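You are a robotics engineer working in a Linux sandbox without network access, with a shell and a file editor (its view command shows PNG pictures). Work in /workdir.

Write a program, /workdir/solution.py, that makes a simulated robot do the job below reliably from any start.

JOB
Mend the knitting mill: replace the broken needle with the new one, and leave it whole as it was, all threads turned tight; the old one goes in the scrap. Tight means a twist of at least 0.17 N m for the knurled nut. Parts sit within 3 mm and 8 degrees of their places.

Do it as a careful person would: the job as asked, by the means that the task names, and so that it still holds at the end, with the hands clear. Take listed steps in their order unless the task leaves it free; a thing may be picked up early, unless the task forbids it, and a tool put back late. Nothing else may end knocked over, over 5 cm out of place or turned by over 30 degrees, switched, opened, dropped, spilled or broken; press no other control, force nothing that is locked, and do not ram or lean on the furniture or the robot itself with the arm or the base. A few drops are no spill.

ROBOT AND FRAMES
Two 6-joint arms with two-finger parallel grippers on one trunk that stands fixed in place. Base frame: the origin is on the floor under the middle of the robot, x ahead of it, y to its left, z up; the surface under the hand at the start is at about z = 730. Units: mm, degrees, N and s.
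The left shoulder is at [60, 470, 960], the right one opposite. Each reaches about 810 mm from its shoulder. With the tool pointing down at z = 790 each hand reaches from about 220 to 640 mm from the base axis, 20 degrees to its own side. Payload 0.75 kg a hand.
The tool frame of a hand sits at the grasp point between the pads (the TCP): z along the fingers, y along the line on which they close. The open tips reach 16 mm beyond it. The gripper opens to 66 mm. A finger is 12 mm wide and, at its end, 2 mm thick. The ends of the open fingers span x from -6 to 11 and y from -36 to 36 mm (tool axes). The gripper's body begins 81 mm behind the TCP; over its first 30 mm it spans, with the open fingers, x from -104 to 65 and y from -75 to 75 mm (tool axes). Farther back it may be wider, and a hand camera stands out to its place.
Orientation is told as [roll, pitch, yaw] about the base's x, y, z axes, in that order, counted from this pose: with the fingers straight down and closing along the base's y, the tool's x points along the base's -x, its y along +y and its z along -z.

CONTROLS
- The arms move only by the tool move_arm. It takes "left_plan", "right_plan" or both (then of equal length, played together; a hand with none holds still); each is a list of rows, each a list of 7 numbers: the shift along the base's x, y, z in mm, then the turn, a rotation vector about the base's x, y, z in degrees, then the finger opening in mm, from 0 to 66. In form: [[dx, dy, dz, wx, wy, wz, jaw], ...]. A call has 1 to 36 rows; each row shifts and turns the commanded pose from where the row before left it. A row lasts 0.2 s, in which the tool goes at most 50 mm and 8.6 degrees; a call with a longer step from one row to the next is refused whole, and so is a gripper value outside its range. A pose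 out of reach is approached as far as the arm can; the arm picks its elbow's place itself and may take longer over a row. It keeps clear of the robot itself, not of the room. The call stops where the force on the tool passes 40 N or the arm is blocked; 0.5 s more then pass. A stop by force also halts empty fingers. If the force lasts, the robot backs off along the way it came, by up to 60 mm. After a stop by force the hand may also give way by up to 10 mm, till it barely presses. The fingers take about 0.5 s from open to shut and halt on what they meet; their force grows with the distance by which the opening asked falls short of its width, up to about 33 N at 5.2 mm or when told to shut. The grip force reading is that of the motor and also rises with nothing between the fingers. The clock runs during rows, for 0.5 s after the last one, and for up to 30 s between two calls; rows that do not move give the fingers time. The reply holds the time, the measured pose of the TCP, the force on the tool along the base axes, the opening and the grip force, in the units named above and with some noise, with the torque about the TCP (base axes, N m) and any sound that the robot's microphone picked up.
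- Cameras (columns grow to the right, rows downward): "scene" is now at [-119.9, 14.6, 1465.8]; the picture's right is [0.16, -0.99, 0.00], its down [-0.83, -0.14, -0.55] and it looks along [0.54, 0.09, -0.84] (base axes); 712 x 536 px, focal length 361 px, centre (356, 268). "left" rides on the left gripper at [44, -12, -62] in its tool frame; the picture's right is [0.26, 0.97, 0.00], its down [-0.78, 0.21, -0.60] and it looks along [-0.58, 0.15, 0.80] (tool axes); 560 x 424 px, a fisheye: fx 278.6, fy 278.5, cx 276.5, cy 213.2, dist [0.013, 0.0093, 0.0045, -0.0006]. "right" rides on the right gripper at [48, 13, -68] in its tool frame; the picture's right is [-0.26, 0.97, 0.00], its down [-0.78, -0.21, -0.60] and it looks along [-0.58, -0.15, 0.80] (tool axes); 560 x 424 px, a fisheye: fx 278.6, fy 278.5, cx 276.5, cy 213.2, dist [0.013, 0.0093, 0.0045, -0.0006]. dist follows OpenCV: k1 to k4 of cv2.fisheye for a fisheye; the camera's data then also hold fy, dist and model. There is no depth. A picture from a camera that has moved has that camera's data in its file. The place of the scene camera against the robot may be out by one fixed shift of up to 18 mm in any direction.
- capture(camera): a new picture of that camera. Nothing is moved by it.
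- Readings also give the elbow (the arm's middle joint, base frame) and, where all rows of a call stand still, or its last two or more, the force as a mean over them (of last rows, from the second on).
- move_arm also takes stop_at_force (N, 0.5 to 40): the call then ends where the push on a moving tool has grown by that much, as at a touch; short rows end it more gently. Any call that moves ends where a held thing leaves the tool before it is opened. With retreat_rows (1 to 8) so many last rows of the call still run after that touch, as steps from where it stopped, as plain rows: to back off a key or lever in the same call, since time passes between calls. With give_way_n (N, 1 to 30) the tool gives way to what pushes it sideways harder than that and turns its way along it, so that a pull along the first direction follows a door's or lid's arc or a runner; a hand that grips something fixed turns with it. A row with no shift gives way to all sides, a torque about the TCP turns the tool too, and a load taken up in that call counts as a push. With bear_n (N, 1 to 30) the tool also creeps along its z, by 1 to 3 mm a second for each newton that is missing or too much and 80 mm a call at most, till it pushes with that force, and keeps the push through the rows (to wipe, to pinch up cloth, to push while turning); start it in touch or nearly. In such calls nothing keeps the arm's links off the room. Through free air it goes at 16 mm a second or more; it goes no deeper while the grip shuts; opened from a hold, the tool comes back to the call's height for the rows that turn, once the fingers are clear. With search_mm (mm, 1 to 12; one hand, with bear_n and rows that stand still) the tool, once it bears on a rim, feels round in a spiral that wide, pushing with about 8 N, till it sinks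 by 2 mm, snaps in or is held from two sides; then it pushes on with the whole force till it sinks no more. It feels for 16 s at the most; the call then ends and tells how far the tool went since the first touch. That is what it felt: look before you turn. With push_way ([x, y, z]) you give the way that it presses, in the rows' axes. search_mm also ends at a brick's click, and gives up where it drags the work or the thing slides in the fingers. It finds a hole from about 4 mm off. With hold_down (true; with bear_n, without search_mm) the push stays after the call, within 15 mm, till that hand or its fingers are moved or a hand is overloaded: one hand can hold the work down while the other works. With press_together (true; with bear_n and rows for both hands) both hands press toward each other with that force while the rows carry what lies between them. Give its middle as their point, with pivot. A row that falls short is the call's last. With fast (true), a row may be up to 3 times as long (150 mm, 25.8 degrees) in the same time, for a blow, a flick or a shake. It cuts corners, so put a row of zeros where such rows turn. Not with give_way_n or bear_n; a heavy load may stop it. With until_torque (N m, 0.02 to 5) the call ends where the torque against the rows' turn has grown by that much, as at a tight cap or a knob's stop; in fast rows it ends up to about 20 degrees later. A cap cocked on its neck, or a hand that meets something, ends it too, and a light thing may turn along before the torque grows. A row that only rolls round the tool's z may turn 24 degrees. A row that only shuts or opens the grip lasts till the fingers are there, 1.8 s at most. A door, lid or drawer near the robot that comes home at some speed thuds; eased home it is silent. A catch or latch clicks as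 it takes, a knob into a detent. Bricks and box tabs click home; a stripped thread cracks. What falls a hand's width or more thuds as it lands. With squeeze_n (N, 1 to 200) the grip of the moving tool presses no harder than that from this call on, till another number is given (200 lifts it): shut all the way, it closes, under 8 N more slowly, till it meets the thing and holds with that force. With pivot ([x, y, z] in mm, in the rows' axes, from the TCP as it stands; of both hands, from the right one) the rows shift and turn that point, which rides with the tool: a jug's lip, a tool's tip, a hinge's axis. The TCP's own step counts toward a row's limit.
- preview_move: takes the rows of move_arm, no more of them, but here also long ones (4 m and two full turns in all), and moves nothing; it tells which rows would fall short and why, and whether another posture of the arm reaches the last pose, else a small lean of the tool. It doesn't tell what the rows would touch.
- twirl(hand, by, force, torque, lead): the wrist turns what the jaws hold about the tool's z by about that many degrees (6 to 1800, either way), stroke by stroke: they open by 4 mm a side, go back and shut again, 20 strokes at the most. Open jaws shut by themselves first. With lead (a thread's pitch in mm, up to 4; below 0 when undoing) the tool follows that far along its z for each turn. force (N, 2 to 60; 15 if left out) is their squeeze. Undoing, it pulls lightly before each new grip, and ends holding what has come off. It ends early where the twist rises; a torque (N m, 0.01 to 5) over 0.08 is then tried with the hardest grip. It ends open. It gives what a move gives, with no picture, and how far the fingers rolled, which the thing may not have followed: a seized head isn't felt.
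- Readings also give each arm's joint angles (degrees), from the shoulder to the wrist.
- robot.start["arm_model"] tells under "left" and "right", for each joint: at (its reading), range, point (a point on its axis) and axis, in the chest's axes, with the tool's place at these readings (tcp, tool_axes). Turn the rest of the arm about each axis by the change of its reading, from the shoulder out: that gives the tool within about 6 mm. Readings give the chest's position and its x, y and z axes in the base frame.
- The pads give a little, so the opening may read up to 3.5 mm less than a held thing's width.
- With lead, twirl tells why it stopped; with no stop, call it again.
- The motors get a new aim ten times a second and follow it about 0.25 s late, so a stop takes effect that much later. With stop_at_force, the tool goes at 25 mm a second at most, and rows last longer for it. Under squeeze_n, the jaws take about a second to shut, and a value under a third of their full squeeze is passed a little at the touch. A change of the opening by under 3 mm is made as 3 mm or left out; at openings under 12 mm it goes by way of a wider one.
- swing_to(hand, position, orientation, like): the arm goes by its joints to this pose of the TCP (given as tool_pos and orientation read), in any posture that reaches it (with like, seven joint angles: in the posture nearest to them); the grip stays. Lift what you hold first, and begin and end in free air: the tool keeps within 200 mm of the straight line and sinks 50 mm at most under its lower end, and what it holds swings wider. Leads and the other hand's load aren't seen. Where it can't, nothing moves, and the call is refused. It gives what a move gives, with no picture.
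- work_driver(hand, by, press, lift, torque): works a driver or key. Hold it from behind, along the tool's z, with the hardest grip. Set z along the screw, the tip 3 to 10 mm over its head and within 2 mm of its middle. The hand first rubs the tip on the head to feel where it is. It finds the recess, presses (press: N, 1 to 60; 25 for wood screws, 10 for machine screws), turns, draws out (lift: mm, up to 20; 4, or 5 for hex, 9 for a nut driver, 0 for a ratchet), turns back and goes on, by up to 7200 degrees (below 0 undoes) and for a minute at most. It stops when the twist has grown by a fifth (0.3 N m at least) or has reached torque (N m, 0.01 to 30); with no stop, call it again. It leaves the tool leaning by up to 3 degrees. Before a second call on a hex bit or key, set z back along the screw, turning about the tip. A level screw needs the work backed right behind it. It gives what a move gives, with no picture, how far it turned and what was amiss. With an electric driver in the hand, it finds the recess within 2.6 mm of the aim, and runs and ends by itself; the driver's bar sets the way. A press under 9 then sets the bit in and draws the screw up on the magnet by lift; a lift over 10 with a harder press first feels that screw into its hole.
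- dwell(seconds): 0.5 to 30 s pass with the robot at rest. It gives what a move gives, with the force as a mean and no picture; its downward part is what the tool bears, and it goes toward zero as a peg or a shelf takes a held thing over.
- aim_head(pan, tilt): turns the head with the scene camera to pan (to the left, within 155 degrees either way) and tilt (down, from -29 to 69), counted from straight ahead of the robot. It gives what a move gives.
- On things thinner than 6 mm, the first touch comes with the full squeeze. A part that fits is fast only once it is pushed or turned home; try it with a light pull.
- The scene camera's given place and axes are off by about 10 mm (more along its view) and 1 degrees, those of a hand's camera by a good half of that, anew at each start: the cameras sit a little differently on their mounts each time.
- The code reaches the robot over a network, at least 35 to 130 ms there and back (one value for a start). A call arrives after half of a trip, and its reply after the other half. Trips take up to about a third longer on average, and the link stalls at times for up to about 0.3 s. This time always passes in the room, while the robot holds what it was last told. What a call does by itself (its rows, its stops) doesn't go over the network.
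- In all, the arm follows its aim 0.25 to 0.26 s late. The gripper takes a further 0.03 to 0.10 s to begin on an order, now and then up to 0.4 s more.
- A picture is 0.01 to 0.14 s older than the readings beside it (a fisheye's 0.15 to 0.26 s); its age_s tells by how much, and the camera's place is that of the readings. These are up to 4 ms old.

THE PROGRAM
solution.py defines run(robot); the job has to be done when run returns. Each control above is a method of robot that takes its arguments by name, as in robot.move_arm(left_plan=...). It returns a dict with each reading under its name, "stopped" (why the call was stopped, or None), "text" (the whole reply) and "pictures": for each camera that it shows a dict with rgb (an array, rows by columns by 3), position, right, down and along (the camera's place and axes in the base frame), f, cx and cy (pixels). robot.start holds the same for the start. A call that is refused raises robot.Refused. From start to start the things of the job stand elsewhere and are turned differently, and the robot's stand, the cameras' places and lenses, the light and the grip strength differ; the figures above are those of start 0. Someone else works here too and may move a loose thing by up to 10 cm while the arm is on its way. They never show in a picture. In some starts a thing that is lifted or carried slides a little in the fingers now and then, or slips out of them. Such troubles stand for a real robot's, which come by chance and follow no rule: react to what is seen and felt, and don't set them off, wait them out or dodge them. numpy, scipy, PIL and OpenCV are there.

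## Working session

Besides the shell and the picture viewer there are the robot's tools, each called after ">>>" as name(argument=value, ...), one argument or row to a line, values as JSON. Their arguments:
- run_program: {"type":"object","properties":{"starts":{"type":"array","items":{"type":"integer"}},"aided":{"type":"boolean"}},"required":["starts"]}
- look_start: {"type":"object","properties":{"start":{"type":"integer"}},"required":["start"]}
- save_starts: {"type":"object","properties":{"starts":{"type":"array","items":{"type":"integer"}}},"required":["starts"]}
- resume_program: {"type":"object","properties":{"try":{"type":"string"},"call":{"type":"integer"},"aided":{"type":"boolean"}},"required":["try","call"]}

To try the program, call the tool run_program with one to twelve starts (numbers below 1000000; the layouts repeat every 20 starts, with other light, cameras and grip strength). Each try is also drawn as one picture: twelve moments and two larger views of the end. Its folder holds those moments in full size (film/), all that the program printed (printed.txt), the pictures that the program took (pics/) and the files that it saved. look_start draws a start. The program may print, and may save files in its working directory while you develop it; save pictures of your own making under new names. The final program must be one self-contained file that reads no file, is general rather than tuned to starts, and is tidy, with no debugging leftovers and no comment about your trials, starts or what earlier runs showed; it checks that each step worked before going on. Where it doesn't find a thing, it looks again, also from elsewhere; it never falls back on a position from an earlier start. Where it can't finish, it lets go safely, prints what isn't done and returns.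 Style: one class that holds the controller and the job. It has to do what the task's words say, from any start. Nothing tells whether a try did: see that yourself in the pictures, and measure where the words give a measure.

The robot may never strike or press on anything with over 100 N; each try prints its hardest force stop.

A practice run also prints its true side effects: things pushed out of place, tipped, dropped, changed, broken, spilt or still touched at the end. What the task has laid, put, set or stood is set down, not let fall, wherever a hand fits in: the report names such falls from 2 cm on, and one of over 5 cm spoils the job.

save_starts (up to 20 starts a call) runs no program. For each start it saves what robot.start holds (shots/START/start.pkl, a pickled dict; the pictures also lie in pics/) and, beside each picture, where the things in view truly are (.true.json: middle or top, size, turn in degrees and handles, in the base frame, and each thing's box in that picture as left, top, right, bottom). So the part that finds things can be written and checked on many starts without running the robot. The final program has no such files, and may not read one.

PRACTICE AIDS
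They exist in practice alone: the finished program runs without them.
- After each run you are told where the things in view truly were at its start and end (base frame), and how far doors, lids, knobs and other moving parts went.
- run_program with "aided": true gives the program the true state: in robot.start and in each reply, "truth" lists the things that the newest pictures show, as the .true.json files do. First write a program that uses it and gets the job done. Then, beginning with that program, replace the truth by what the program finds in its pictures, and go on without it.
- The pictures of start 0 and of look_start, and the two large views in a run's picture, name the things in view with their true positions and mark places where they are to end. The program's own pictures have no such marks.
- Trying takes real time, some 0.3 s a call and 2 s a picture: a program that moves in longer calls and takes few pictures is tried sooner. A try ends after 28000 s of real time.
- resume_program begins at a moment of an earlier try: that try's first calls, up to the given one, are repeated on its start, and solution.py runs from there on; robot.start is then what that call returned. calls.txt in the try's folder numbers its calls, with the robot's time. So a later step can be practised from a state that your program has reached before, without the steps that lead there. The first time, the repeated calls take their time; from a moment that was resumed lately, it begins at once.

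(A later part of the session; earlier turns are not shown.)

```bash
cd /workdir; cat src/d_core.py src/e_move.py
```

```text
class Trouble(Exception):
    """A step didn't work out."""


class Mender:
    """The controller and the job."""

    def __init__(self, robot):
        self.robot, self.reply = robot, robot.start
        self.rng = np.random.default_rng(0)
        self.arms = {hand: Record(command=self.read(hand), offset=np.zeros(6), way=np.zeros(6), jaw=66.0,
                                  lags=np.zeros((2, 6)), adrift=True) for hand in HANDS}
        self.eyes = {hand: inv(self.read(hand)) @ self.given(robot.start["pictures"][hand]) for hand in HANDS}
        self.eyes["scene"] = np.eye(4)
        self.gains = {camera: np.ones(3) for camera in self.eyes}
        self.things = make_things()
        self.slot = self.latest = self.table = None
        self.sheet = np.full(len(GRID[1]) - 1, 600.0)
        keys = [("arm", hand) for hand in HANDS] + [("eye", camera) for camera in self.eyes]
        keys += [("thing", name) for name in self.things]
        self.block = {key: slice(6 * i, 6 * i + 6) for i, key in enumerate(keys)}
        self.cov = np.zeros((6 * len(keys),) * 2)
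        for hand in HANDS:
            self.doubt("arm", hand, [1.5, 1.5, 1.5, 2.5, 2, 2])
            self.doubt("eye", hand, [4, 4, 9, 0.5, 0.5, 0.5])
        self.doubt("eye", "scene", [12, 12, 20, 1, 1, 1])

    # What is known

    @staticmethod
    def given(picture):
        U, _, V = np.linalg.svd(np.c_[picture["right"], picture["down"], picture["along"]])
        return pose(picture["position"], U @ V)

    def read(self, hand):
        turned = Rotation.from_euler("xyz", self.reply[hand + "_orientation"], degrees=True).as_matrix()
        return pose(self.reply[hand + "_tool_pos"], turned) @ DOWN

    def joints(self, hand):
        return inverse(hand, self.read(hand))

    def opening(self, hand):
        return self.reply[hand + "_opening"]

    def where(self, name):
        """True pose of a hand's tool or of a thing."""
        if name in HANDS:
            return forward(name, self.joints(name) + self.arms[name].offset)
        thing = self.things[name]
        return self.where(thing.parent) @ thing.T if thing.parent else thing.T

    def known(self, name):
        return name in (None, *HANDS) or self.things[name].T is not None and self.known(self.things[name].parent)

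    def parts_on(self, parent):
        return [name for name, thing in self.things.items() if thing.parent == parent and thing.T is not None]

    def doubt(self, kind, name, sigma, frame=np.eye(4)):
        """Allow for unknown shifts and turns of this size, along and about the axes of a frame."""
        J = np.array([untwist(frame @ D @ inv(frame)) for D in twist(0.01 * np.diag(sigma))]).T / 0.01
        self.cov[self.block[kind, name], self.block[kind, name]] += J @ J.T

    def settle(self, name, parent, T, sigma=np.zeros(6)):
        """Note where a thing is now: on the table (no parent), in a hand or on another thing."""
        thing, block = self.things[name], self.block["thing", name]
        thing.parent, thing.T = parent, T
        self.cov[block], self.cov[:, block] = 0, 0
        self.doubt("thing", name, sigma)

    def loosen(self, name, shift, angle):
        """Allow for a thing having slid on the table, between the pads or in its seat."""
        thing = self.things[name]
        if thing.parent is None:
            self.doubt("thing", name, [shift, shift, 0, 0, 0, angle], pose((0, 0, 0), thing.T[:3, :3].T))
        elif thing.parent in HANDS:
            self.doubt("thing", name, np.outer([shift, angle], [0.25, 0.25, 0.25]).ravel() * [1, 0.3, 1, 1, 4, 1], inv(thing.T))
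        else:
            self.doubt("thing", name, np.repeat([shift / 4, angle / 2], 3))

    def nudge(self, key, d):
        kind, name = key
        if kind == "arm":
            self.arms[name].offset = self.arms[name].offset + d
        elif kind == "eye":
            self.eyes[name] = self.eyes[name] @ twist(d)
        else:
            self.things[name].T = self.things[name].T @ twist(d)

    def viewpoint(self, shot):
        return (self.where(shot.camera) if shot.camera in HANDS else shot.given) @ self.eyes[shot.camera]

    def seen_from(self, shot, name):
        return inv(self.viewpoint(shot)) @ self.where(name)

    def sensitivity(self, shot, name):
        """Change of a thing's pose in a picture with each of the unknowns."""
        keys, link = {("eye", shot.camera), ("arm", shot.camera)}, name
        while link:
            keys.add(("arm" if link in HANDS else "thing", link))
            link = None if link in HANDS else self.things[link].parent
        back, J = inv(self.seen_from(shot, name)), np.zeros((6, len(self.cov)))
        for key in sorted(keys & set(self.block)):
            for k, d in enumerate(0.01 * np.eye(6)):
                self.nudge(key, d)
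                J[:, self.block[key].start + k] = untwist(back @ self.seen_from(shot, name)) / 0.01
                self.nudge(key, -d)
        return J

    def expected(self, shot, name):
        J = self.sensitivity(shot, name)
        return self.seen_from(shot, name), J @ self.cov @ J.T + np.diag(FIT_NOISE ** 2)

    def fuse(self, shot, name, fit):
        """Iterated Kalman update with a fitted pose."""
        soften = np.linalg.inv(np.eye(6) + fit.info * FIT_NOISE ** 2)
        info, pull, done = soften @ fit.info, soften @ fit.pull, np.zeros(len(self.cov))
        for _ in range(3):
            J = self.sensitivity(shot, name)
            gain = self.cov @ J.T @ np.linalg.inv(np.eye(6) + info @ J @ self.cov @ J.T)
            total = gain @ (pull - info @ (untwist(inv(fit.T) @ self.seen_from(shot, name)) - J @ done))
            for key, block in self.block.items():
                if total[block].any():
                    self.nudge(key, total[block] - done[block])
            done = total
        self.cov -= gain @ info @ J @ self.cov
        self.cov = (self.cov + self.cov.T) / 2

    # Seeing

    def capture(self, camera):
        return self.develop(camera, self.robot.capture(camera=camera)["pictures"][camera])

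    def develop(self, camera, picture):
        """Balance a picture's colours on the green table."""
        shot = Record(camera=camera, lens=picture, given=self.given(picture), rgb=np.float32(picture["rgb"]),
                      likeness=None, maps={})
        C = put(inv(self.viewpoint(shot)), np.mgrid[280:600:8, -300:400:8, TABLE_Z:TABLE_Z + 1].reshape(3, -1).T)
        C = C[in_view(shot, C)]
        C = C[cast(self.split(shot, None)[1], unit(C))[1] == GREEN]
        if len(C) > 150:
            rgb = sample(cv2.blur(shot.rgb, (5, 5)), project(picture, C)[None])[0]
            green = -tones(rgb)[:, 1:].sum(1)
            self.gains[camera] = TABLE_RGB / np.median(rgb[green >= np.percentile(green, 80) - 0.15], 0).clip(5)
        shot.rgb = shot.rgb * np.float32(self.gains[camera])
        return shot

    def split(self, shot, name):
        """The shapes that move with a thing, in its frame, and all other shapes, in the camera's frame."""
        back = inv(self.viewpoint(shot))
        shapes = {hand: finger_shape(self.opening(hand)) + palm_shape() * (hand != shot.camera) for hand in HANDS}
        shapes.update({n: thing.shape for n, thing in self.things.items()})
        own = [(shapes.pop(name), np.eye(4))] if name else []
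        if name in self.things:
            own += [(shapes.pop(part), self.things[part].T) for part in self.parts_on(name)]
        return own, [(shape, back @ self.where(n)) for n, shape in shapes.items() if self.known(n)]

    def measure(self, shot, name, T, cov):
        """Best fit of a thing near the pose T in the camera's frame."""
        own, others = self.split(shot, name)
        fit = refine(shot, own, T, others, T, cov)
        corners = corners_of(own[0][0])[::3]
        jitter = T @ twist(self.rng.multivariate_normal(np.zeros(6), cov, 12))
        spread = np.mean([norm(project(shot.lens, put(D, corners)) - project(shot.lens, put(T, corners))) for D in jitter])
        if spread > 3 and fit.share < 0.8:
            other = refine(shot, own, search(shot, own, T, others, cov, self.rng), others, T, cov)
            fit = max(fit, other, key=lambda f: f.score)
        return fit

    def sight(self, shot, name):
        """Find a thing near where it is thought to be, and learn from that; gives the fit or None."""
        T, cov = self.expected(shot, name)
        fit = self.measure(shot, name, T, cov)
        jump = untwist(inv(T) @ fit.T)
        far = jump @ np.linalg.solve(cov, jump) > 30
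        if name in self.things and (fit.share < SURE_FIT or far):
            before = self.cov.copy()
            self.loosen(name, 12, 7)
            wider = self.measure(shot, name, *self.expected(shot, name))
            if wider.share > GOOD_FIT and (wider.share > fit.share + 0.1 or far):
                fit = wider
            else:
                self.cov = before
        if fit.share < FAIR_FIT:
            return None
        self.fuse(shot, name, fit)
        return fit

    def spot(self, shot, name, headings=()):
        """Find a thing anywhere on the table, in any way that it can rest."""
        thing, eye = self.things[name], self.viewpoint(shot)
        own, others = self.split(shot, name)
        colour = PINK if name == "mill" and "ring" in self.parts_on(name) else thing.shape[0].colour
        marks = np.concatenate([put(T, s.corners) for shape, T in own for s in shape if s.colour == colour])
        middle, size = (marks.min(0) + marks.max(0)) / 2, np.ptp(marks, axis=0)
        rests = [pose(-put(rest, middle) * [1, 1, 0]) @ rest for rest in thing.rests]
        plane = np.moveaxis(np.mgrid[170:680:3.0, -520:560:3.0, 0:1], 0, -1)[:, :, 0]
        C = put(inv(eye), plane + UP * (TABLE_Z + put(rests[-1], middle)[2]))
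        hidden = cast(others + [(PLATFORM, inv(eye))], unit(C.reshape(-1, 3)))[1].reshape(C.shape[:2]) != GREEN
        hidden |= plane[..., 0] > np.interp(plane[..., 1], GRID[1][1:], self.sheet)
        image = sample(colour_map(shot, colour, 0.5), project(shot.lens, C))
        image *= in_view(shot, C) & ~ndimage.binary_dilation(hidden)
        width = np.median(size) / 9 + 1
        blob = np.subtract(*[ndimage.gaussian_filter(image, k * width, mode="constant") for k in (1, 2.5)])
        peaks = np.argwhere((blob == ndimage.maximum_filter(blob, int(3 * width))) & (blob > 0.03))

        def sweep(point, span, keep):
            """Fits for the best few of all rests and headings round a point of the table."""
            place = inv(eye) @ pose(point)
            shifts = twist(np.mgrid[-span:span:11j, -span:span:11j, 0:1, 0:1, 0:1, -12:12:5j].reshape(6, -1).T)
            guesses = []
            for rest in rests:
                for yaw in headings or range(0, thing.period if abs(rest[2, 2]) > 0.9 else 360, 30):
                    edge = outline(shot, own, place @ turn("z", yaw) @ rest, others)
                    if (edge.a != edge.b).sum() >= 8:
                        cloud = place @ turn("z", yaw) @ shifts @ rest
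                        score = rate(shot, edge, cloud, 2)
                        guesses.append((score.max(), cloud[score.argmax()], rest))
            for _, T, rest in sorted(guesses, key=lambda g: -g[0])[:keep]:
                self.settle(name, None, eye @ T)
                self.loosen(name, 4, 5)
                yield self.measure(shot, name, *self.expected(shot, name)), rest

        fits = [f for i, j in sorted(peaks, key=lambda p: -blob[tuple(p)])[:3]
                for f in sweep(plane[i, j] + UP * TABLE_Z, 8 + size.max() / 6, 1)]
        if fits:
            fit, rest = max(fits, key=lambda f: f[0].score)
            fits += sweep(np.r_[(eye @ fit.T @ inv(rest))[:2, 3], TABLE_Z], 8, 4)
            fit, rest = max(fits, key=lambda f: f[0].score)
        if not fits or fit.share < GOOD_FIT:
            thing.T = None
            return False
        place = eye @ fit.T @ inv(rest)
        self.settle(name, None, flat(*place[:2, 3], TABLE_Z, heading(place)) @ rest)
        self.loosen(name, 30, 20)
        self.fuse(shot, name, fit)
        return True

    # Moving

    def anchor(self, hand):
        """Set the robot's commanded pose, which it never tells, to a known one. The hand has to be in free air."""
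        arm, q = self.arms[hand], self.joints(hand)
        T = forward(hand, q + lags(q).mean(0))
        place, angles = T[:3, 3].round(1), Rotation.from_matrix((T @ DOWN)[:3, :3]).as_euler("xyz", degrees=True).round(1)
        self.reply = self.robot.swing_to(hand=hand, position=place.tolist(), orientation=angles.tolist(),
                                         like=self.reply[hand + "_joint angles"])
        arm.command = pose(place, Rotation.from_euler("xyz", angles, degrees=True).as_matrix()) @ DOWN
        arm.adrift = False

    def play(self, hand, aims, wait=0, rest=2, **options):
        """Send the tool through the poses of these joint aims; False if the robot stopped short."""
        arm, rows = self.arms[hand], [np.zeros(6)] * wait
        for aim in aims:
            goal = forward(hand, aim)
            d = gap(arm.command, goal)
            only_roll = norm(d[:3]) < 2 and norm(np.cross(d[3:], goal[:3, 2])) < 0.4
            for remaining in range(int(max(norm(d[:3]) / 45, norm(d[3:]) / (23 if only_roll else 8))) + 1, 0, -1):
                rows.append((gap(arm.command, goal) / remaining).round(1))
                arm.command = moved(arm.command, rows[-1])
        rows = [[*row.tolist(), arm.jaw] for row in rows + [np.zeros(6)] * rest]
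        for first in range(0, len(rows), 36):
            before = self.joints(hand)
            self.reply = self.robot.move_arm(**{hand + "_plan": rows[first:first + 36]}, **options)
            self.doubt("arm", hand, 0.04 * np.sqrt(np.abs(self.joints(hand) - before) / [10, 10, 10, 10, 10, 100]))
            if self.reply["stopped"] or "out of reach" in self.reply["text"]:
                arm.command, arm.adrift = self.read(hand), True
                return False
        return True

    def follow(self, hand, path, push=None, **options):
        """Lead the joints through true angles, with the aims set ahead by their lag and by a downward push."""
        arm, q, aims = self.arms[hand], self.joints(hand), []
        flex = -(push or 0) * jacobian(hand, path[-1], np.zeros(3))[2] * 0.18 / np.pi / STIFFNESS
        for wanted in np.array(path) - arm.offset:
            turning = np.abs(wanted - q) > 0.05
            arm.way, q = np.where(turning, np.sign(wanted - q), arm.way), np.where(turning, wanted, q)
            sides = (1 + np.outer([-1, 1], arm.way)) / 2
            aims.append(wanted + (sides * (lags(wanted) + arm.lags)).sum(0) + flex)
        done = self.play(hand, aims, **options)
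        if done and push is None:
            miss = (wanted - self.joints(hand)).clip(-1.5, 1.5)
            arm.lags = arm.lags + (0.2 + 0.8 * sides) * miss * np.where(np.abs(miss) > 0.5, 0.7, 0.35)
        return done

    def roll(self, hand, angle, **options):
        """Turn the wrist alone to an angle."""
        aim = inverse(hand, self.arms[hand].command)
        angles = np.linspace(aim[5], angle, int(abs(angle - aim[5]) / 23) + 2)[1:]
        return self.play(hand, [np.r_[aim[:5], a] for a in angles], **options)

    def line(self, hand, T, step=20.0, **options):
        start = self.where(hand)
        d = gap(start, T)
        count = int(max(norm(d[:3]) / step, norm(d[3:]) / 6)) + 1
        path = [inverse(hand, moved(start, d * k / count)) for k in range(1, count + 1)]
        if leeway(path[-1]) < -4:
            raise Trouble(f"the {hand} hand can't reach")
        return self.follow(hand, path, **options)

    def reach(self, hand, T, tolerance, point=np.eye(4), tries=6):
        """Correct the tool's pose till a point that it carries is within the tolerance."""
        for _ in range(tries):
            miss = gap(self.where(hand) @ point, T @ point) * [1, 1, 0.4, 0.8, 0.8, 0.8]
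            if max(norm(miss[:3]), norm(miss[3:])) < tolerance:
                return True
            self.line(hand, T)
        return False

    def jaws(self, hand, opening):
        self.arms[hand].jaw = float(opening)
        self.play(hand, [], rest=4)

    def room(self, hand, opening, ignore=(), carried=None, other=None):
        """A function that tells how far the hand at a pose, with what it carries, keeps from everything else."""
        carried = {name: self.things[name].T for name in self.parts_on(hand)} if carried is None else carried
        mine = [(finger_shape(opening) + palm_shape(), np.eye(4))] + [(self.things[n].shape, T) for n, T in carried.items()]
        fixed = [(thing.shape, self.where(name)) for name, thing in self.things.items()
                 if self.known(name) and name not in (*ignore, *carried) and thing.parent != hand]
        if partner(hand) not in ignore:
            fixed.append((finger_shape(self.opening(partner(hand))) + palm_shape(), self.where(partner(hand))))
        fixed = [(shape, inv(T), put(T, skin(shape))) for shape, T in fixed + (other or [])]
        corners = np.concatenate([put(T, s.corners) for shape, T in mine for s in shape])

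        def clearance(tool):
            tips, back = put(tool, corners), inv(tool)
            height = tips[:, 2] - TABLE_Z
            sheet = np.interp(tips[:, 1], GRID[1][1:], self.sheet) + 0.2 * height - tips[:, 0]
            least = distance(PLATFORM, tips, min(height.min(), np.maximum(sheet - 10, height - 280).min(), 60))
            for shape, into, points in fixed:
                least = distance(shape, put(into, tips), least)
                for own, T in mine:
                    least = distance(own, put(inv(T) @ back, points), least)
            return least
        return clearance

    def travel(self, hand, T, margin=18.0):
        """Go by the joints to a pose in free air, in as low an arch as keeps clear."""
        clearance = self.room(hand, max(self.opening(hand), self.arms[hand].jaw))
        if self.arms[hand].adrift and clearance(self.where(hand)) > 15:
            self.anchor(hand)
        start, end = self.joints(hand) + self.arms[hand].offset, inverse(hand, T)
        if leeway(end) < -2:
            raise Trouble(f"the {hand} hand can't reach")
        margin = min(margin, clearance(self.where(hand)) - 3, clearance(T) - 3)
        for lift in (0, 8, 16, 26, 38):
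            count = int(max(np.abs(end - start) / [3.5, 3.5, 5, 6, 6, 6]) + lift / 3) + 2
            s = np.linspace(0, 1, count + 1)[1:, None]
            path = start + (end - start) * (s - np.sin(2 * np.pi * s) / 8) - lift * np.sin(np.pi * s) * np.eye(6)[1]
            if all(clearance(forward(hand, q)) > margin for q in path[::-2]):
                if not self.follow(hand, path):
                    raise Trouble(f"the {hand} arm was stopped on its way")
                return
        raise Trouble(f"the {hand} hand has no clear way")

    def withdraw(self, hand):
        """Take a hand to its own side, out of the other's way and out of the head's view."""
        side = np.sign(SHOULDER[hand][1])
        T = flat(290, 400 * side, 1010, -15 * side) @ DOWN
        if norm(gap(self.where(hand), T)[:3]) > 40:
            self.travel(hand, T)

    def face(self, hand, target, away, swing=0):
        """Point the hand at a place, so that its camera has a clear view of it."""
        clearance = self.room(hand, 66)
        for extra in (0, 40, 90):
            for lean in (0, 12, 24, 36, 48, 60):
                T = flat(*target, bearing(hand, target)) @ turn("y", -lean) @ turn("z", swing) @ DOWN @ pose((0, 0, -away - extra))
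                if leeway(inverse(hand, T)) > 12 and clearance(T) > 45:
                    return self.travel(hand, T)
        raise Trouble(f"the {hand} hand has no place to look from")
```

```bash
cd /workdir; cat src/f_skill.py
```

```text
    # Planning

    @staticmethod
    def ease(hand, T, lift):
        """How comfortably a hand takes a pose and rises from it, or minus infinity if it can't."""
        if put(T, FINGERS)[:, 2].min() < TABLE_Z:
            return -np.inf
        q = inverse(hand, T)
        least = min(leeway(q), leeway(inverse(hand, raised(T, lift))), 24)
        return least - 25 * T[2, 2] - abs(q[5]) / 30 if least > 3 else -np.inf

    def holds(self, name, parent=None, goals=(), count=4, taker=None):
        """Some ways to take a part and bring it to one of these poses on a parent, the best first.

        A taker is a hand that gets the part from the other one.
        """
        thing, ways, found = self.things[name], [], []
        start, base = self.where(name), self.where(parent) if parent else np.eye(4)
        others = [*thing.spare, *thing.pinches * (thing.parent is None and not taker)] * (parent != "mill")
        grasps = [(G, 0) for G in thing.grasps] + [(G, 50) for G in others]
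        for hand in [taker] if taker else [thing.parent] if thing.parent in HANDS else HANDS:
            clearance, held = self.room(hand, thing.opening, (name, partner(hand)), {}), thing.parent == hand and not taker
            for G, flaw in [(inv(thing.T), 0)] if held else grasps:
                first = [] if held or taker else [start @ G]
                merit = min((self.ease(hand, T, thing.clear + 25) for T in first), default=99)
                for goal in (goals or [None]) if merit > -np.inf else ():
                    last = [] if goal is None else [base @ goal @ G]
                    flatness = 0 if goal is None else 40 * (1 - abs(goal[2, 2]))
                    least = min([merit] + [self.ease(hand, T, thing.clear + 25) for T in last])
                    ways.append((least + flatness - flaw, hand, G, goal, first + last, clearance))
        for merit, hand, G, goal, tools, clearance in sorted(ways, key=lambda way: -way[0]):
            if merit == -np.inf or sum(way.merit >= merit + 20 for way in found) >= count:
                break
            if any(way.hand == hand and way.G is G for way in found):
                continue
            space = min((clearance(T @ pose((0, 0, -back))) for T in tools for back in (0, 15)), default=5)
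            if space > 0.5:
                found.append(Record(merit=merit + 4 * min(space, 5), hand=hand, G=G, goal=goal))
        return sorted(found, key=lambda way: -way.merit)

    def meeting(self, name, giver, taker):
        """A pose of a part in the air at which it can pass from one grasp to another, or None."""
        body = finger_shape(self.things[name].opening) + palm_shape()
        between, points = inv(giver.G) @ taker.G, skin(body)
        for T in (between, between @ pose((0, 0, -25)), pose((0, 0, 25)) @ between):
            if any(distance(body, put(D, points), 4) < 3.5 for D in (T, inv(T))):
                return None
        turns = Rotation.random(20000, self.rng).as_matrix()
        inward = [(turns @ way.G[:3, 2]) @ unit(np.array([1, -2 * np.sign(SHOULDER[way.hand][1]), -2])) for way in (giver, taker)]
        places = [pose((self.rng.uniform(340, 440), self.rng.uniform(-80, 80), 1000), R)
                  for R in turns[np.argsort(-np.minimum(*inward))[:200]]]
        merits = [min(self.ease(way.hand, P @ way.G @ pose((0, 0, -back)), 0) for way in (giver, taker) for back in (0, 50))
                  for P in places]
        return places[np.argmax(merits)] if max(merits) > 0 else None

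    def relay(self, name, parent, goals):
        """Ways in which the hands hold a part in turn, till one of them can bring it to its goal."""
        def extended(way, chains):
            for taker, *later in chains:
                meeting = self.meeting(name, way, taker) if taker.hand != way.hand else None
                if meeting is not None:
                    return [way, Record(**vars(taker), meeting=meeting), *later]

        ends = [way for hand in HANDS for way in self.holds(name, parent, goals, 99, hand)]
        starts, chains = self.holds(name, count=99), [[way] for way in sorted(ends, key=lambda way: -way.merit)]
        for _ in range(3):
            for chain in filter(None, (extended(way, chains) for way in starts)):
                return chain
            ways = [Record(hand=hand, G=G) for hand in HANDS for G in self.things[name].spare]
            chains = list(filter(None, (extended(way, chains) for way in ways)))
        raise Trouble(f"no hand can carry the {name}")

    def presses(self, hand, point):
        """Poses in which a hand's shut fingers bear on a point of the mill, the best first."""
        clearance, point, found = self.room(hand, 0, [partner(hand)]), put(self.where("mill"), point), []
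        for swing, lean, roll in product((-30, 0, 30), (5, 20, 35, 50, 65), (-40, 0, 40)):
            T = grasp(point, bearing(hand, point) + swing, lean) @ turn("z", roll) @ pose((-3.5, 0, -16))
            T = raised(T, point[2] - put(T, FINGERS)[:, 2].min())
            if self.ease(hand, T, 40) > -np.inf and clearance(raised(T, 8)) > 5.5:
                found.append((self.ease(hand, T, 40), T))
        return [T for _, T in sorted(found, key=lambda way: -way[0])]

    def with_helper(self, name, ways):
        """The way to take a part that leaves the other hand the best place to hold the mill down, and that place."""
        body, found = finger_shape(self.things[name].opening) + palm_shape(), []
        points = {hand: [(abs(angle), T) for angle in (-30, -45, -60, 65, -75, 78, -105, 105, -118, 120)
                         for T in self.presses(partner(hand), put(turn("z", angle), (69, 0, 90)))]
                  for hand in {way.hand for way in ways}}
        for way in ways:
            tool = self.where(name) @ way.G
            swept = [(body, T) for T in (tool, raised(tool, 40), tool @ pose((0, 0, -45)))]
            clearance = self.room(partner(way.hand), 0, [*self.things, way.hand], other=swept)
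            angle, T = next(((angle, T) for angle, T in points[way.hand] if clearance(T) > 16), (None, None))
            if angle:
                found.append((way.merit - angle / 3, way, inv(self.where("mill")) @ T))
        if not found:
            raise Trouble(f"the hands can't hold the mill and the {name}")
        return max(found, key=lambda choice: choice[0])[1:]

    def footprint(self, name, T):
        points, middle = skin(self.things[name].shape)[::5], corners_of(self.things[name].shape).mean(0)
        return put(T, np.r_[points, (points[::3] + middle) / 2, [middle]])[:, :2]

    def elbow_room(self, name, spared=()):
        """A function that tells how far a part at a pose keeps from all else on the table and from the table's ends."""
        others = [self.footprint(n, self.where(n)) for n, thing in self.things.items()
                  if n != name and self.known(n) and thing.parent not in HANDS]
        away = ndimage.distance_transform_edt(np.histogram2d(*np.concatenate(others + list(spared)).T, GRID)[0] == 0)
        away = CELL * np.minimum(away, 3 * ndimage.distance_transform_edt(np.pad(self.table, 1))[1:-1, 1:-1])
        own = np.c_[self.footprint(name, np.eye(4)), np.zeros(len(self.footprint(name, np.eye(4))))]
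        return lambda T: away[tuple(np.digitize(put(T, own)[:, k], GRID[k][1:-1]) for k in (0, 1))].min()

    def parking(self, name):
        """A way to take a part and to set it on the table, well away from all else and from the ring's place."""
        thing, now = self.things[name], self.where(name)
        ring_follows = name in NUTS and self.things["ring"].parent == "mill"
        room = self.elbow_room(name, [self.footprint("ring", self.parking("ring").goal)] if ring_follows else [])
        for (lay, rest), way in product(thing.lays, self.holds(name, count=12)):
            clearance, found = self.room(way.hand, thing.opening, (name, partner(way.hand)), {}), []
            for x, y, swing in product(range(280, 541, 20), range(-500, 501, 20), (-40, -20, 0, 20, 40)):
                shift = bearing(way.hand, np.array([x, y, 0])) - bearing(way.hand, now[:3, 3])
                P = flat(x, y, TABLE_Z, heading(now @ inv(lay)) + shift + swing)
                if room(P @ rest) > 20:
                    merit = min(room(P @ rest), 70) / 2.5 - norm(P[:2, 3] - now[:2, 3]) / 40
                    found.append((merit + self.ease(way.hand, P @ lay @ way.G, 60), P))
            for merit, P in sorted(found, key=lambda place: -place[0]):
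                if merit > -np.inf and clearance(raised(P @ lay @ way.G, 20)) > 20:
                    way.goal, way.rest = P @ lay, P @ rest
                    return way
        raise Trouble(f"there is no room on the table for the {name}")

    # Handling

    def root(self, name):
        parent = self.things[name].parent
        return self.root(parent) if parent in self.things else name

    def look(self, hand, *names):
        for name in self.parts_on(hand):
            self.check_grip(hand, name)
        shot = self.capture(hand)
        for name in names:
            if not self.sight(shot, name):
                raise Trouble(f"the {name} isn't where it was")

    def close_in(self, hand, name, G, opening):
        """Bring the hand before a pose on a thing, and look at the thing from there."""
        if self.where(partner(hand))[2, 3] < 990 and self.arms[partner(hand)].jaw:
            self.withdraw(partner(hand))
        self.arms[hand].jaw = float(opening)
        for _ in range(3):
            T = self.where(name) @ G @ pose((0, 0, -45))
            self.travel(hand, T)
            self.look(hand, self.root(name))
            if norm(gap(T, self.where(name) @ G @ pose((0, 0, -45)))[:3]) < 12:
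                return

    def holding(self, hand, name):
        return min(abs(self.opening(hand) - width) for width in self.things[name].widths) < 2.5

    def check_grip(self, hand, name):
        if not self.holding(hand, name):
            raise Trouble(f"the {name} isn't between the fingers")

    def take_over(self, hand, name, G):
        """Note that the fingers have shut on a part, which squares it but for its place between the pads."""
        off = untwist(inv(self.where(name) @ G) @ self.where(hand)) * [1, 0, 1, 0, 1, 0]
        self.loosen(self.root(name), 1, 0.5)
        self.settle(name, hand, inv(G @ twist(off)))
        self.doubt("thing", name, [0.5, 0.3, 0.5, 0.7, 1, 0.7], G)

    def grip(self, hand, name, G):
        self.close_in(hand, name, G, self.things[name].opening)
        T = self.where(name) @ G
        self.reach(hand, T @ pose((0, 0, -30)), 1.3)
        self.line(hand, T, step=8)
        self.reach(hand, T, 1.0, tries=3)
        if put(T, FINGERS)[:, 2].min() < TABLE_Z + 1.2:
            self.line(hand, raised(T, -3), push=0)
        self.jaws(hand, 0)
        self.check_grip(hand, name)

    def touch(self, hand, P):
        """Set the shut fingers on the mill, at a pose in its frame."""
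        self.close_in(hand, "mill", raised(P, 25) @ pose((0, 0, 25)), 0)
        self.reach(hand, raised(self.where("mill") @ P, 10), 1.3)
        self.line(hand, raised(self.where("mill") @ P, -2), push=0)
        self.loosen("mill", 1, 0.5)

    def press(self, hand, force):
        self.line(hand, raised(self.where(hand), -2), push=force)

    def lift_off(self, hand):
        """Take the fingers off what they press on, and away."""
        self.line(hand, raised(self.where(hand), 30), push=0)
        self.arms[hand].jaw = 30.0
        self.withdraw(hand)

    def draw(self, hand, name, P, height, most):
        """Pull a part straight up to a height over the pose P, harder only while it stays put."""
        start, helper, pull, now = self.where(hand), self.where(partner(hand)), 0.0, gap(P, self.where(name))[2]
        while now < height:
            step = np.clip(height + 2 - now, 6, 12 if now > 3.5 else 6)
            self.line(hand, raised(P, now + step) @ inv(self.things[name].T), push=-pull)
            before, now = now, gap(P, self.where(name))[2]
            pull = 0.0 if now - before > 3 else pull + 2.0
            if pull > most or gap(helper, self.where(partner(hand)))[2] > 2.5:
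                self.line(hand, start, push=0)
                return False
        return True

    def rise(self, hand, name, seat):
        """Lead the ring up along the needles, well centred, since it would catch under their hooks."""
        thing = self.things[name]
        for height in range(thing.mouth + 4, thing.clear, 11):
            self.look(hand, "mill", name)
            self.reach(hand, self.where("mill") @ raised(seat, height) @ inv(thing.T), 0.9, thing.T)
        self.line(hand, raised(self.where(hand), 20))

    def lift(self, hand, name, G, most=8):
        """Take the gripped part off the place where it is."""
        thing = self.things[name]
        parent, T = thing.parent, thing.T
        self.take_over(hand, name, G)
        if not self.draw(hand, name, self.where(name), thing.mouth if parent else 8, most):
            self.settle(name, parent, T)
            return False
        thing.seats = [(parent, T)] if parent else []
        if parent == "mill":
            self.rise(hand, name, T)
        else:
            self.line(hand, raised(self.where(hand), 20))
        self.check_grip(hand, name)
        return True

    def pick_up(self, name, way):
        if self.things[name].parent not in HANDS:
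            self.grip(way.hand, name, way.G)
            if not self.lift(way.hand, name, way.G):
                raise Trouble(f"the {name} won't come")

    def hand_over(self, name, way):
        giver, thing = partner(way.hand), self.things[name]
        self.withdraw(way.hand)
        self.travel(giver, way.meeting @ inv(thing.T))
        self.look(giver, name)
        self.grip(way.hand, name, way.G)
        self.take_over(way.hand, name, way.G)
        self.jaws(giver, thing.opening)
        self.line(giver, self.where(giver) @ pose((0, 0, -50)), step=10)
        self.withdraw(giver)
        self.check_grip(way.hand, name)

    def fetch(self, name, parent=None, goals=()):
        """Get a part into a hand that can bring it to one of these poses on a parent."""
        ways = self.holds(name, parent, goals)[:1] or self.relay(name, parent, goals)
        self.pick_up(name, ways[0])
        for way in ways[1:]:
            self.hand_over(name, way)
        return ways[-1]

    def sink(self, hand, name, P, height, most, mouth=-99):
        """Lower a part to a height over the pose P, pushing harder only while it stays put.

        Below the mouth of a seat, the part is left to find its own way.
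        """
        push, now = 0.0, gap(P, self.where(name))[:3]
        while now[2] > height + 1:
            aim = pose((*(0.7 * now[:2] * (now[2] < mouth - 3)), now[2] - np.clip(now[2] - height, 4, 7)))
            self.line(hand, aim @ P @ inv(self.things[name].T), push=push)
            self.check_grip(hand, name)
            before, now = now, gap(P, self.where(name))[:3]
            push += 2.0 * (before[2] - now[2] < 1.5)
            if push > most:
                return False
        return True

    def enter(self, hand, name, seat):
        """Lead a part into the mouth of its seat on the mill, feeling round it if need be."""
        thing = self.things[name]
        thing.seats.append(("mill", seat))

        def tool(T, height):
            return self.where("mill") @ raised(T, height) @ inv(thing.T)

        self.travel(hand, tool(seat, thing.clear + 16))
        self.look(hand, "mill", name)
        if thing.clear > thing.mouth:
            self.reach(hand, tool(seat, thing.clear + 5), 1.2, thing.T)
        for attempt in range(10):
            shifted = pose(0.8 * np.sqrt(max(attempt - 1, 0)) * turn("z", 137 * attempt)[:3, 0]) @ seat
            self.line(hand, tool(shifted, thing.mouth + 5))
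            self.look(hand, "mill", name)
            self.reach(hand, tool(shifted, thing.mouth + 4), 0.9, thing.T)
            if self.sink(hand, name, self.where("mill") @ shifted, thing.inside, 2, thing.mouth):
                return
        raise Trouble(f"the {name} won't go into its seat")

    def let_go(self, hand, name, parent, T, sigma=np.zeros(6)):
        self.line(hand, self.where(hand), push=0)
        self.jaws(hand, self.things[name].opening)
        self.settle(name, parent, T, sigma)
        self.line(hand, self.where(hand) @ pose((0, 0, -45)), step=10)

    def seat(self, hand, name, seat, most=4):
        """Put the part in the hand into its seat, let go, and see that it sits there."""
        self.enter(hand, name, seat)
        self.sink(hand, name, self.where("mill") @ seat, 1, most, self.things[name].mouth)
        self.let_go(hand, name, "mill", seat, [1, 1, 2, 1, 1, 1])
        self.look(hand, "mill", name)
        off = untwist(inv(seat) @ self.things[name].T)
        if norm(off[:3]) > 3 or norm(off[3:]) > 5:
            raise Trouble(f"the {name} doesn't sit in its place")
        self.settle(name, "mill", seat)

    def park(self, name):
        """Stand a part on a free place of the table."""
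        thing, way = self.things[name], self.parking(name)
        hand, P = way.hand, way.goal
        self.pick_up(name, way)
        self.travel(hand, raised(P @ inv(thing.T), 25))
        self.look(hand, name)
        self.line(hand, raised(P @ inv(thing.T), 7))
        self.sink(hand, name, P, -2, 0)
        off = gap(P, self.where(name))
        self.let_go(hand, name, None, moved(way.rest, off * [1, 1, 0, 0, 0, 1]))
        self.loosen(name, 1.5, 2)
        thing.seats = []
        self.look(hand, name)

    def over_nut(self, name):
        """Bring a hand's open fingers round a nut on its stud; tell which hand that is."""
        for way in self.holds(name, count=1):
            self.close_in(way.hand, name, way.G, self.things[name].opening)
            self.line(way.hand, self.where(name) @ way.G, step=8)
            return way.hand
        raise Trouble(f"no hand can turn the {name}")

    def regrip(self, hand, name, wrist):
        """Open the fingers round a nut, wind the wrist to an angle, centre them on the nut and shut them again."""
        self.jaws(hand, self.things[name].opening)
        self.roll(hand, wrist)
        self.look(hand, "mill")
        T = forward(hand, np.r_[inverse(hand, self.where(name) @ self.things[name].grasps[0])[:5], wrist])
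        if norm(gap(self.where(hand), T)[:2]) > 7:
            raise Trouble("the mill has moved")
        self.reach(hand, T, 1.2, tries=3)
        self.jaws(hand, 0)
        self.check_grip(hand, name)

    def nut_height(self, name):
        return self.things[name].T[2, 3] - HOME[name][2, 3]

    def turn_nut(self, hand, name, wrist):
        """Turn the gripped nut till the wrist is at an angle, and note how high that leaves it on its thread."""
        before = self.joints(hand)[5]
        self.roll(hand, wrist)
        height = self.nut_height(name) - PITCH * (self.joints(hand)[5] - before) / 360
        self.things[name].T = raised(HOME[name], np.clip(height, 0, THREAD))
        self.loosen("mill", 1, 0.5)

    def tighten(self, hand, name):
        """Turn the gripped nut on for a stroke, in ever smaller steps as it comes home; True once it is tight.

        A twist that stays firm without rising counts too: it is as much as the fingers and the mill's feet can bear.
        """
        twists = [0.0] * 8
        while self.joints(hand)[5] < STROKE - 5:
            step = 2 if twists[-1] > SNUG else max(12, 360 * (self.nut_height(name) - 0.7) / PITCH)
            self.turn_nut(hand, name, min(inverse(hand, self.arms[hand].command)[5] + step, STROKE))
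            twists.append(self.reply[hand + "_moment"][2])
            if np.median(twists[-3:]) > TIGHT or np.mean(twists[-8:]) > FIRM:
                return True
        return False

    def get_clear(self, hand):
        """Back a hand away from the work, with the part that it still holds."""
        for name in self.parts_on(hand):
            if not self.holding(hand, name):
                self.lose(name)
        if self.room(hand, self.opening(hand))(self.where(hand)) < 25:
            if not self.parts_on(hand):
                self.jaws(hand, min(self.opening(hand) + 10, 66))
                self.line(hand, raised(self.where(hand), 5) @ pose((0, 0, -45)), step=10, push=0)
            for name in self.parts_on(hand):
                seats = [self.where(parent) @ T for parent, T in self.things[name].seats[-1:] if self.known(parent)]
                P = next((P for P in seats if norm(gap(P, self.where(name))[:2]) < 6), self.where(name))
                if not self.draw(hand, name, P, gap(P, self.where(name))[2] + 35, 6):
                    self.let_go(hand, name, "mill", inv(self.where("mill")) @ self.where(name), [2, 2, 2, 2, 2, 2])
        self.withdraw(hand)
```

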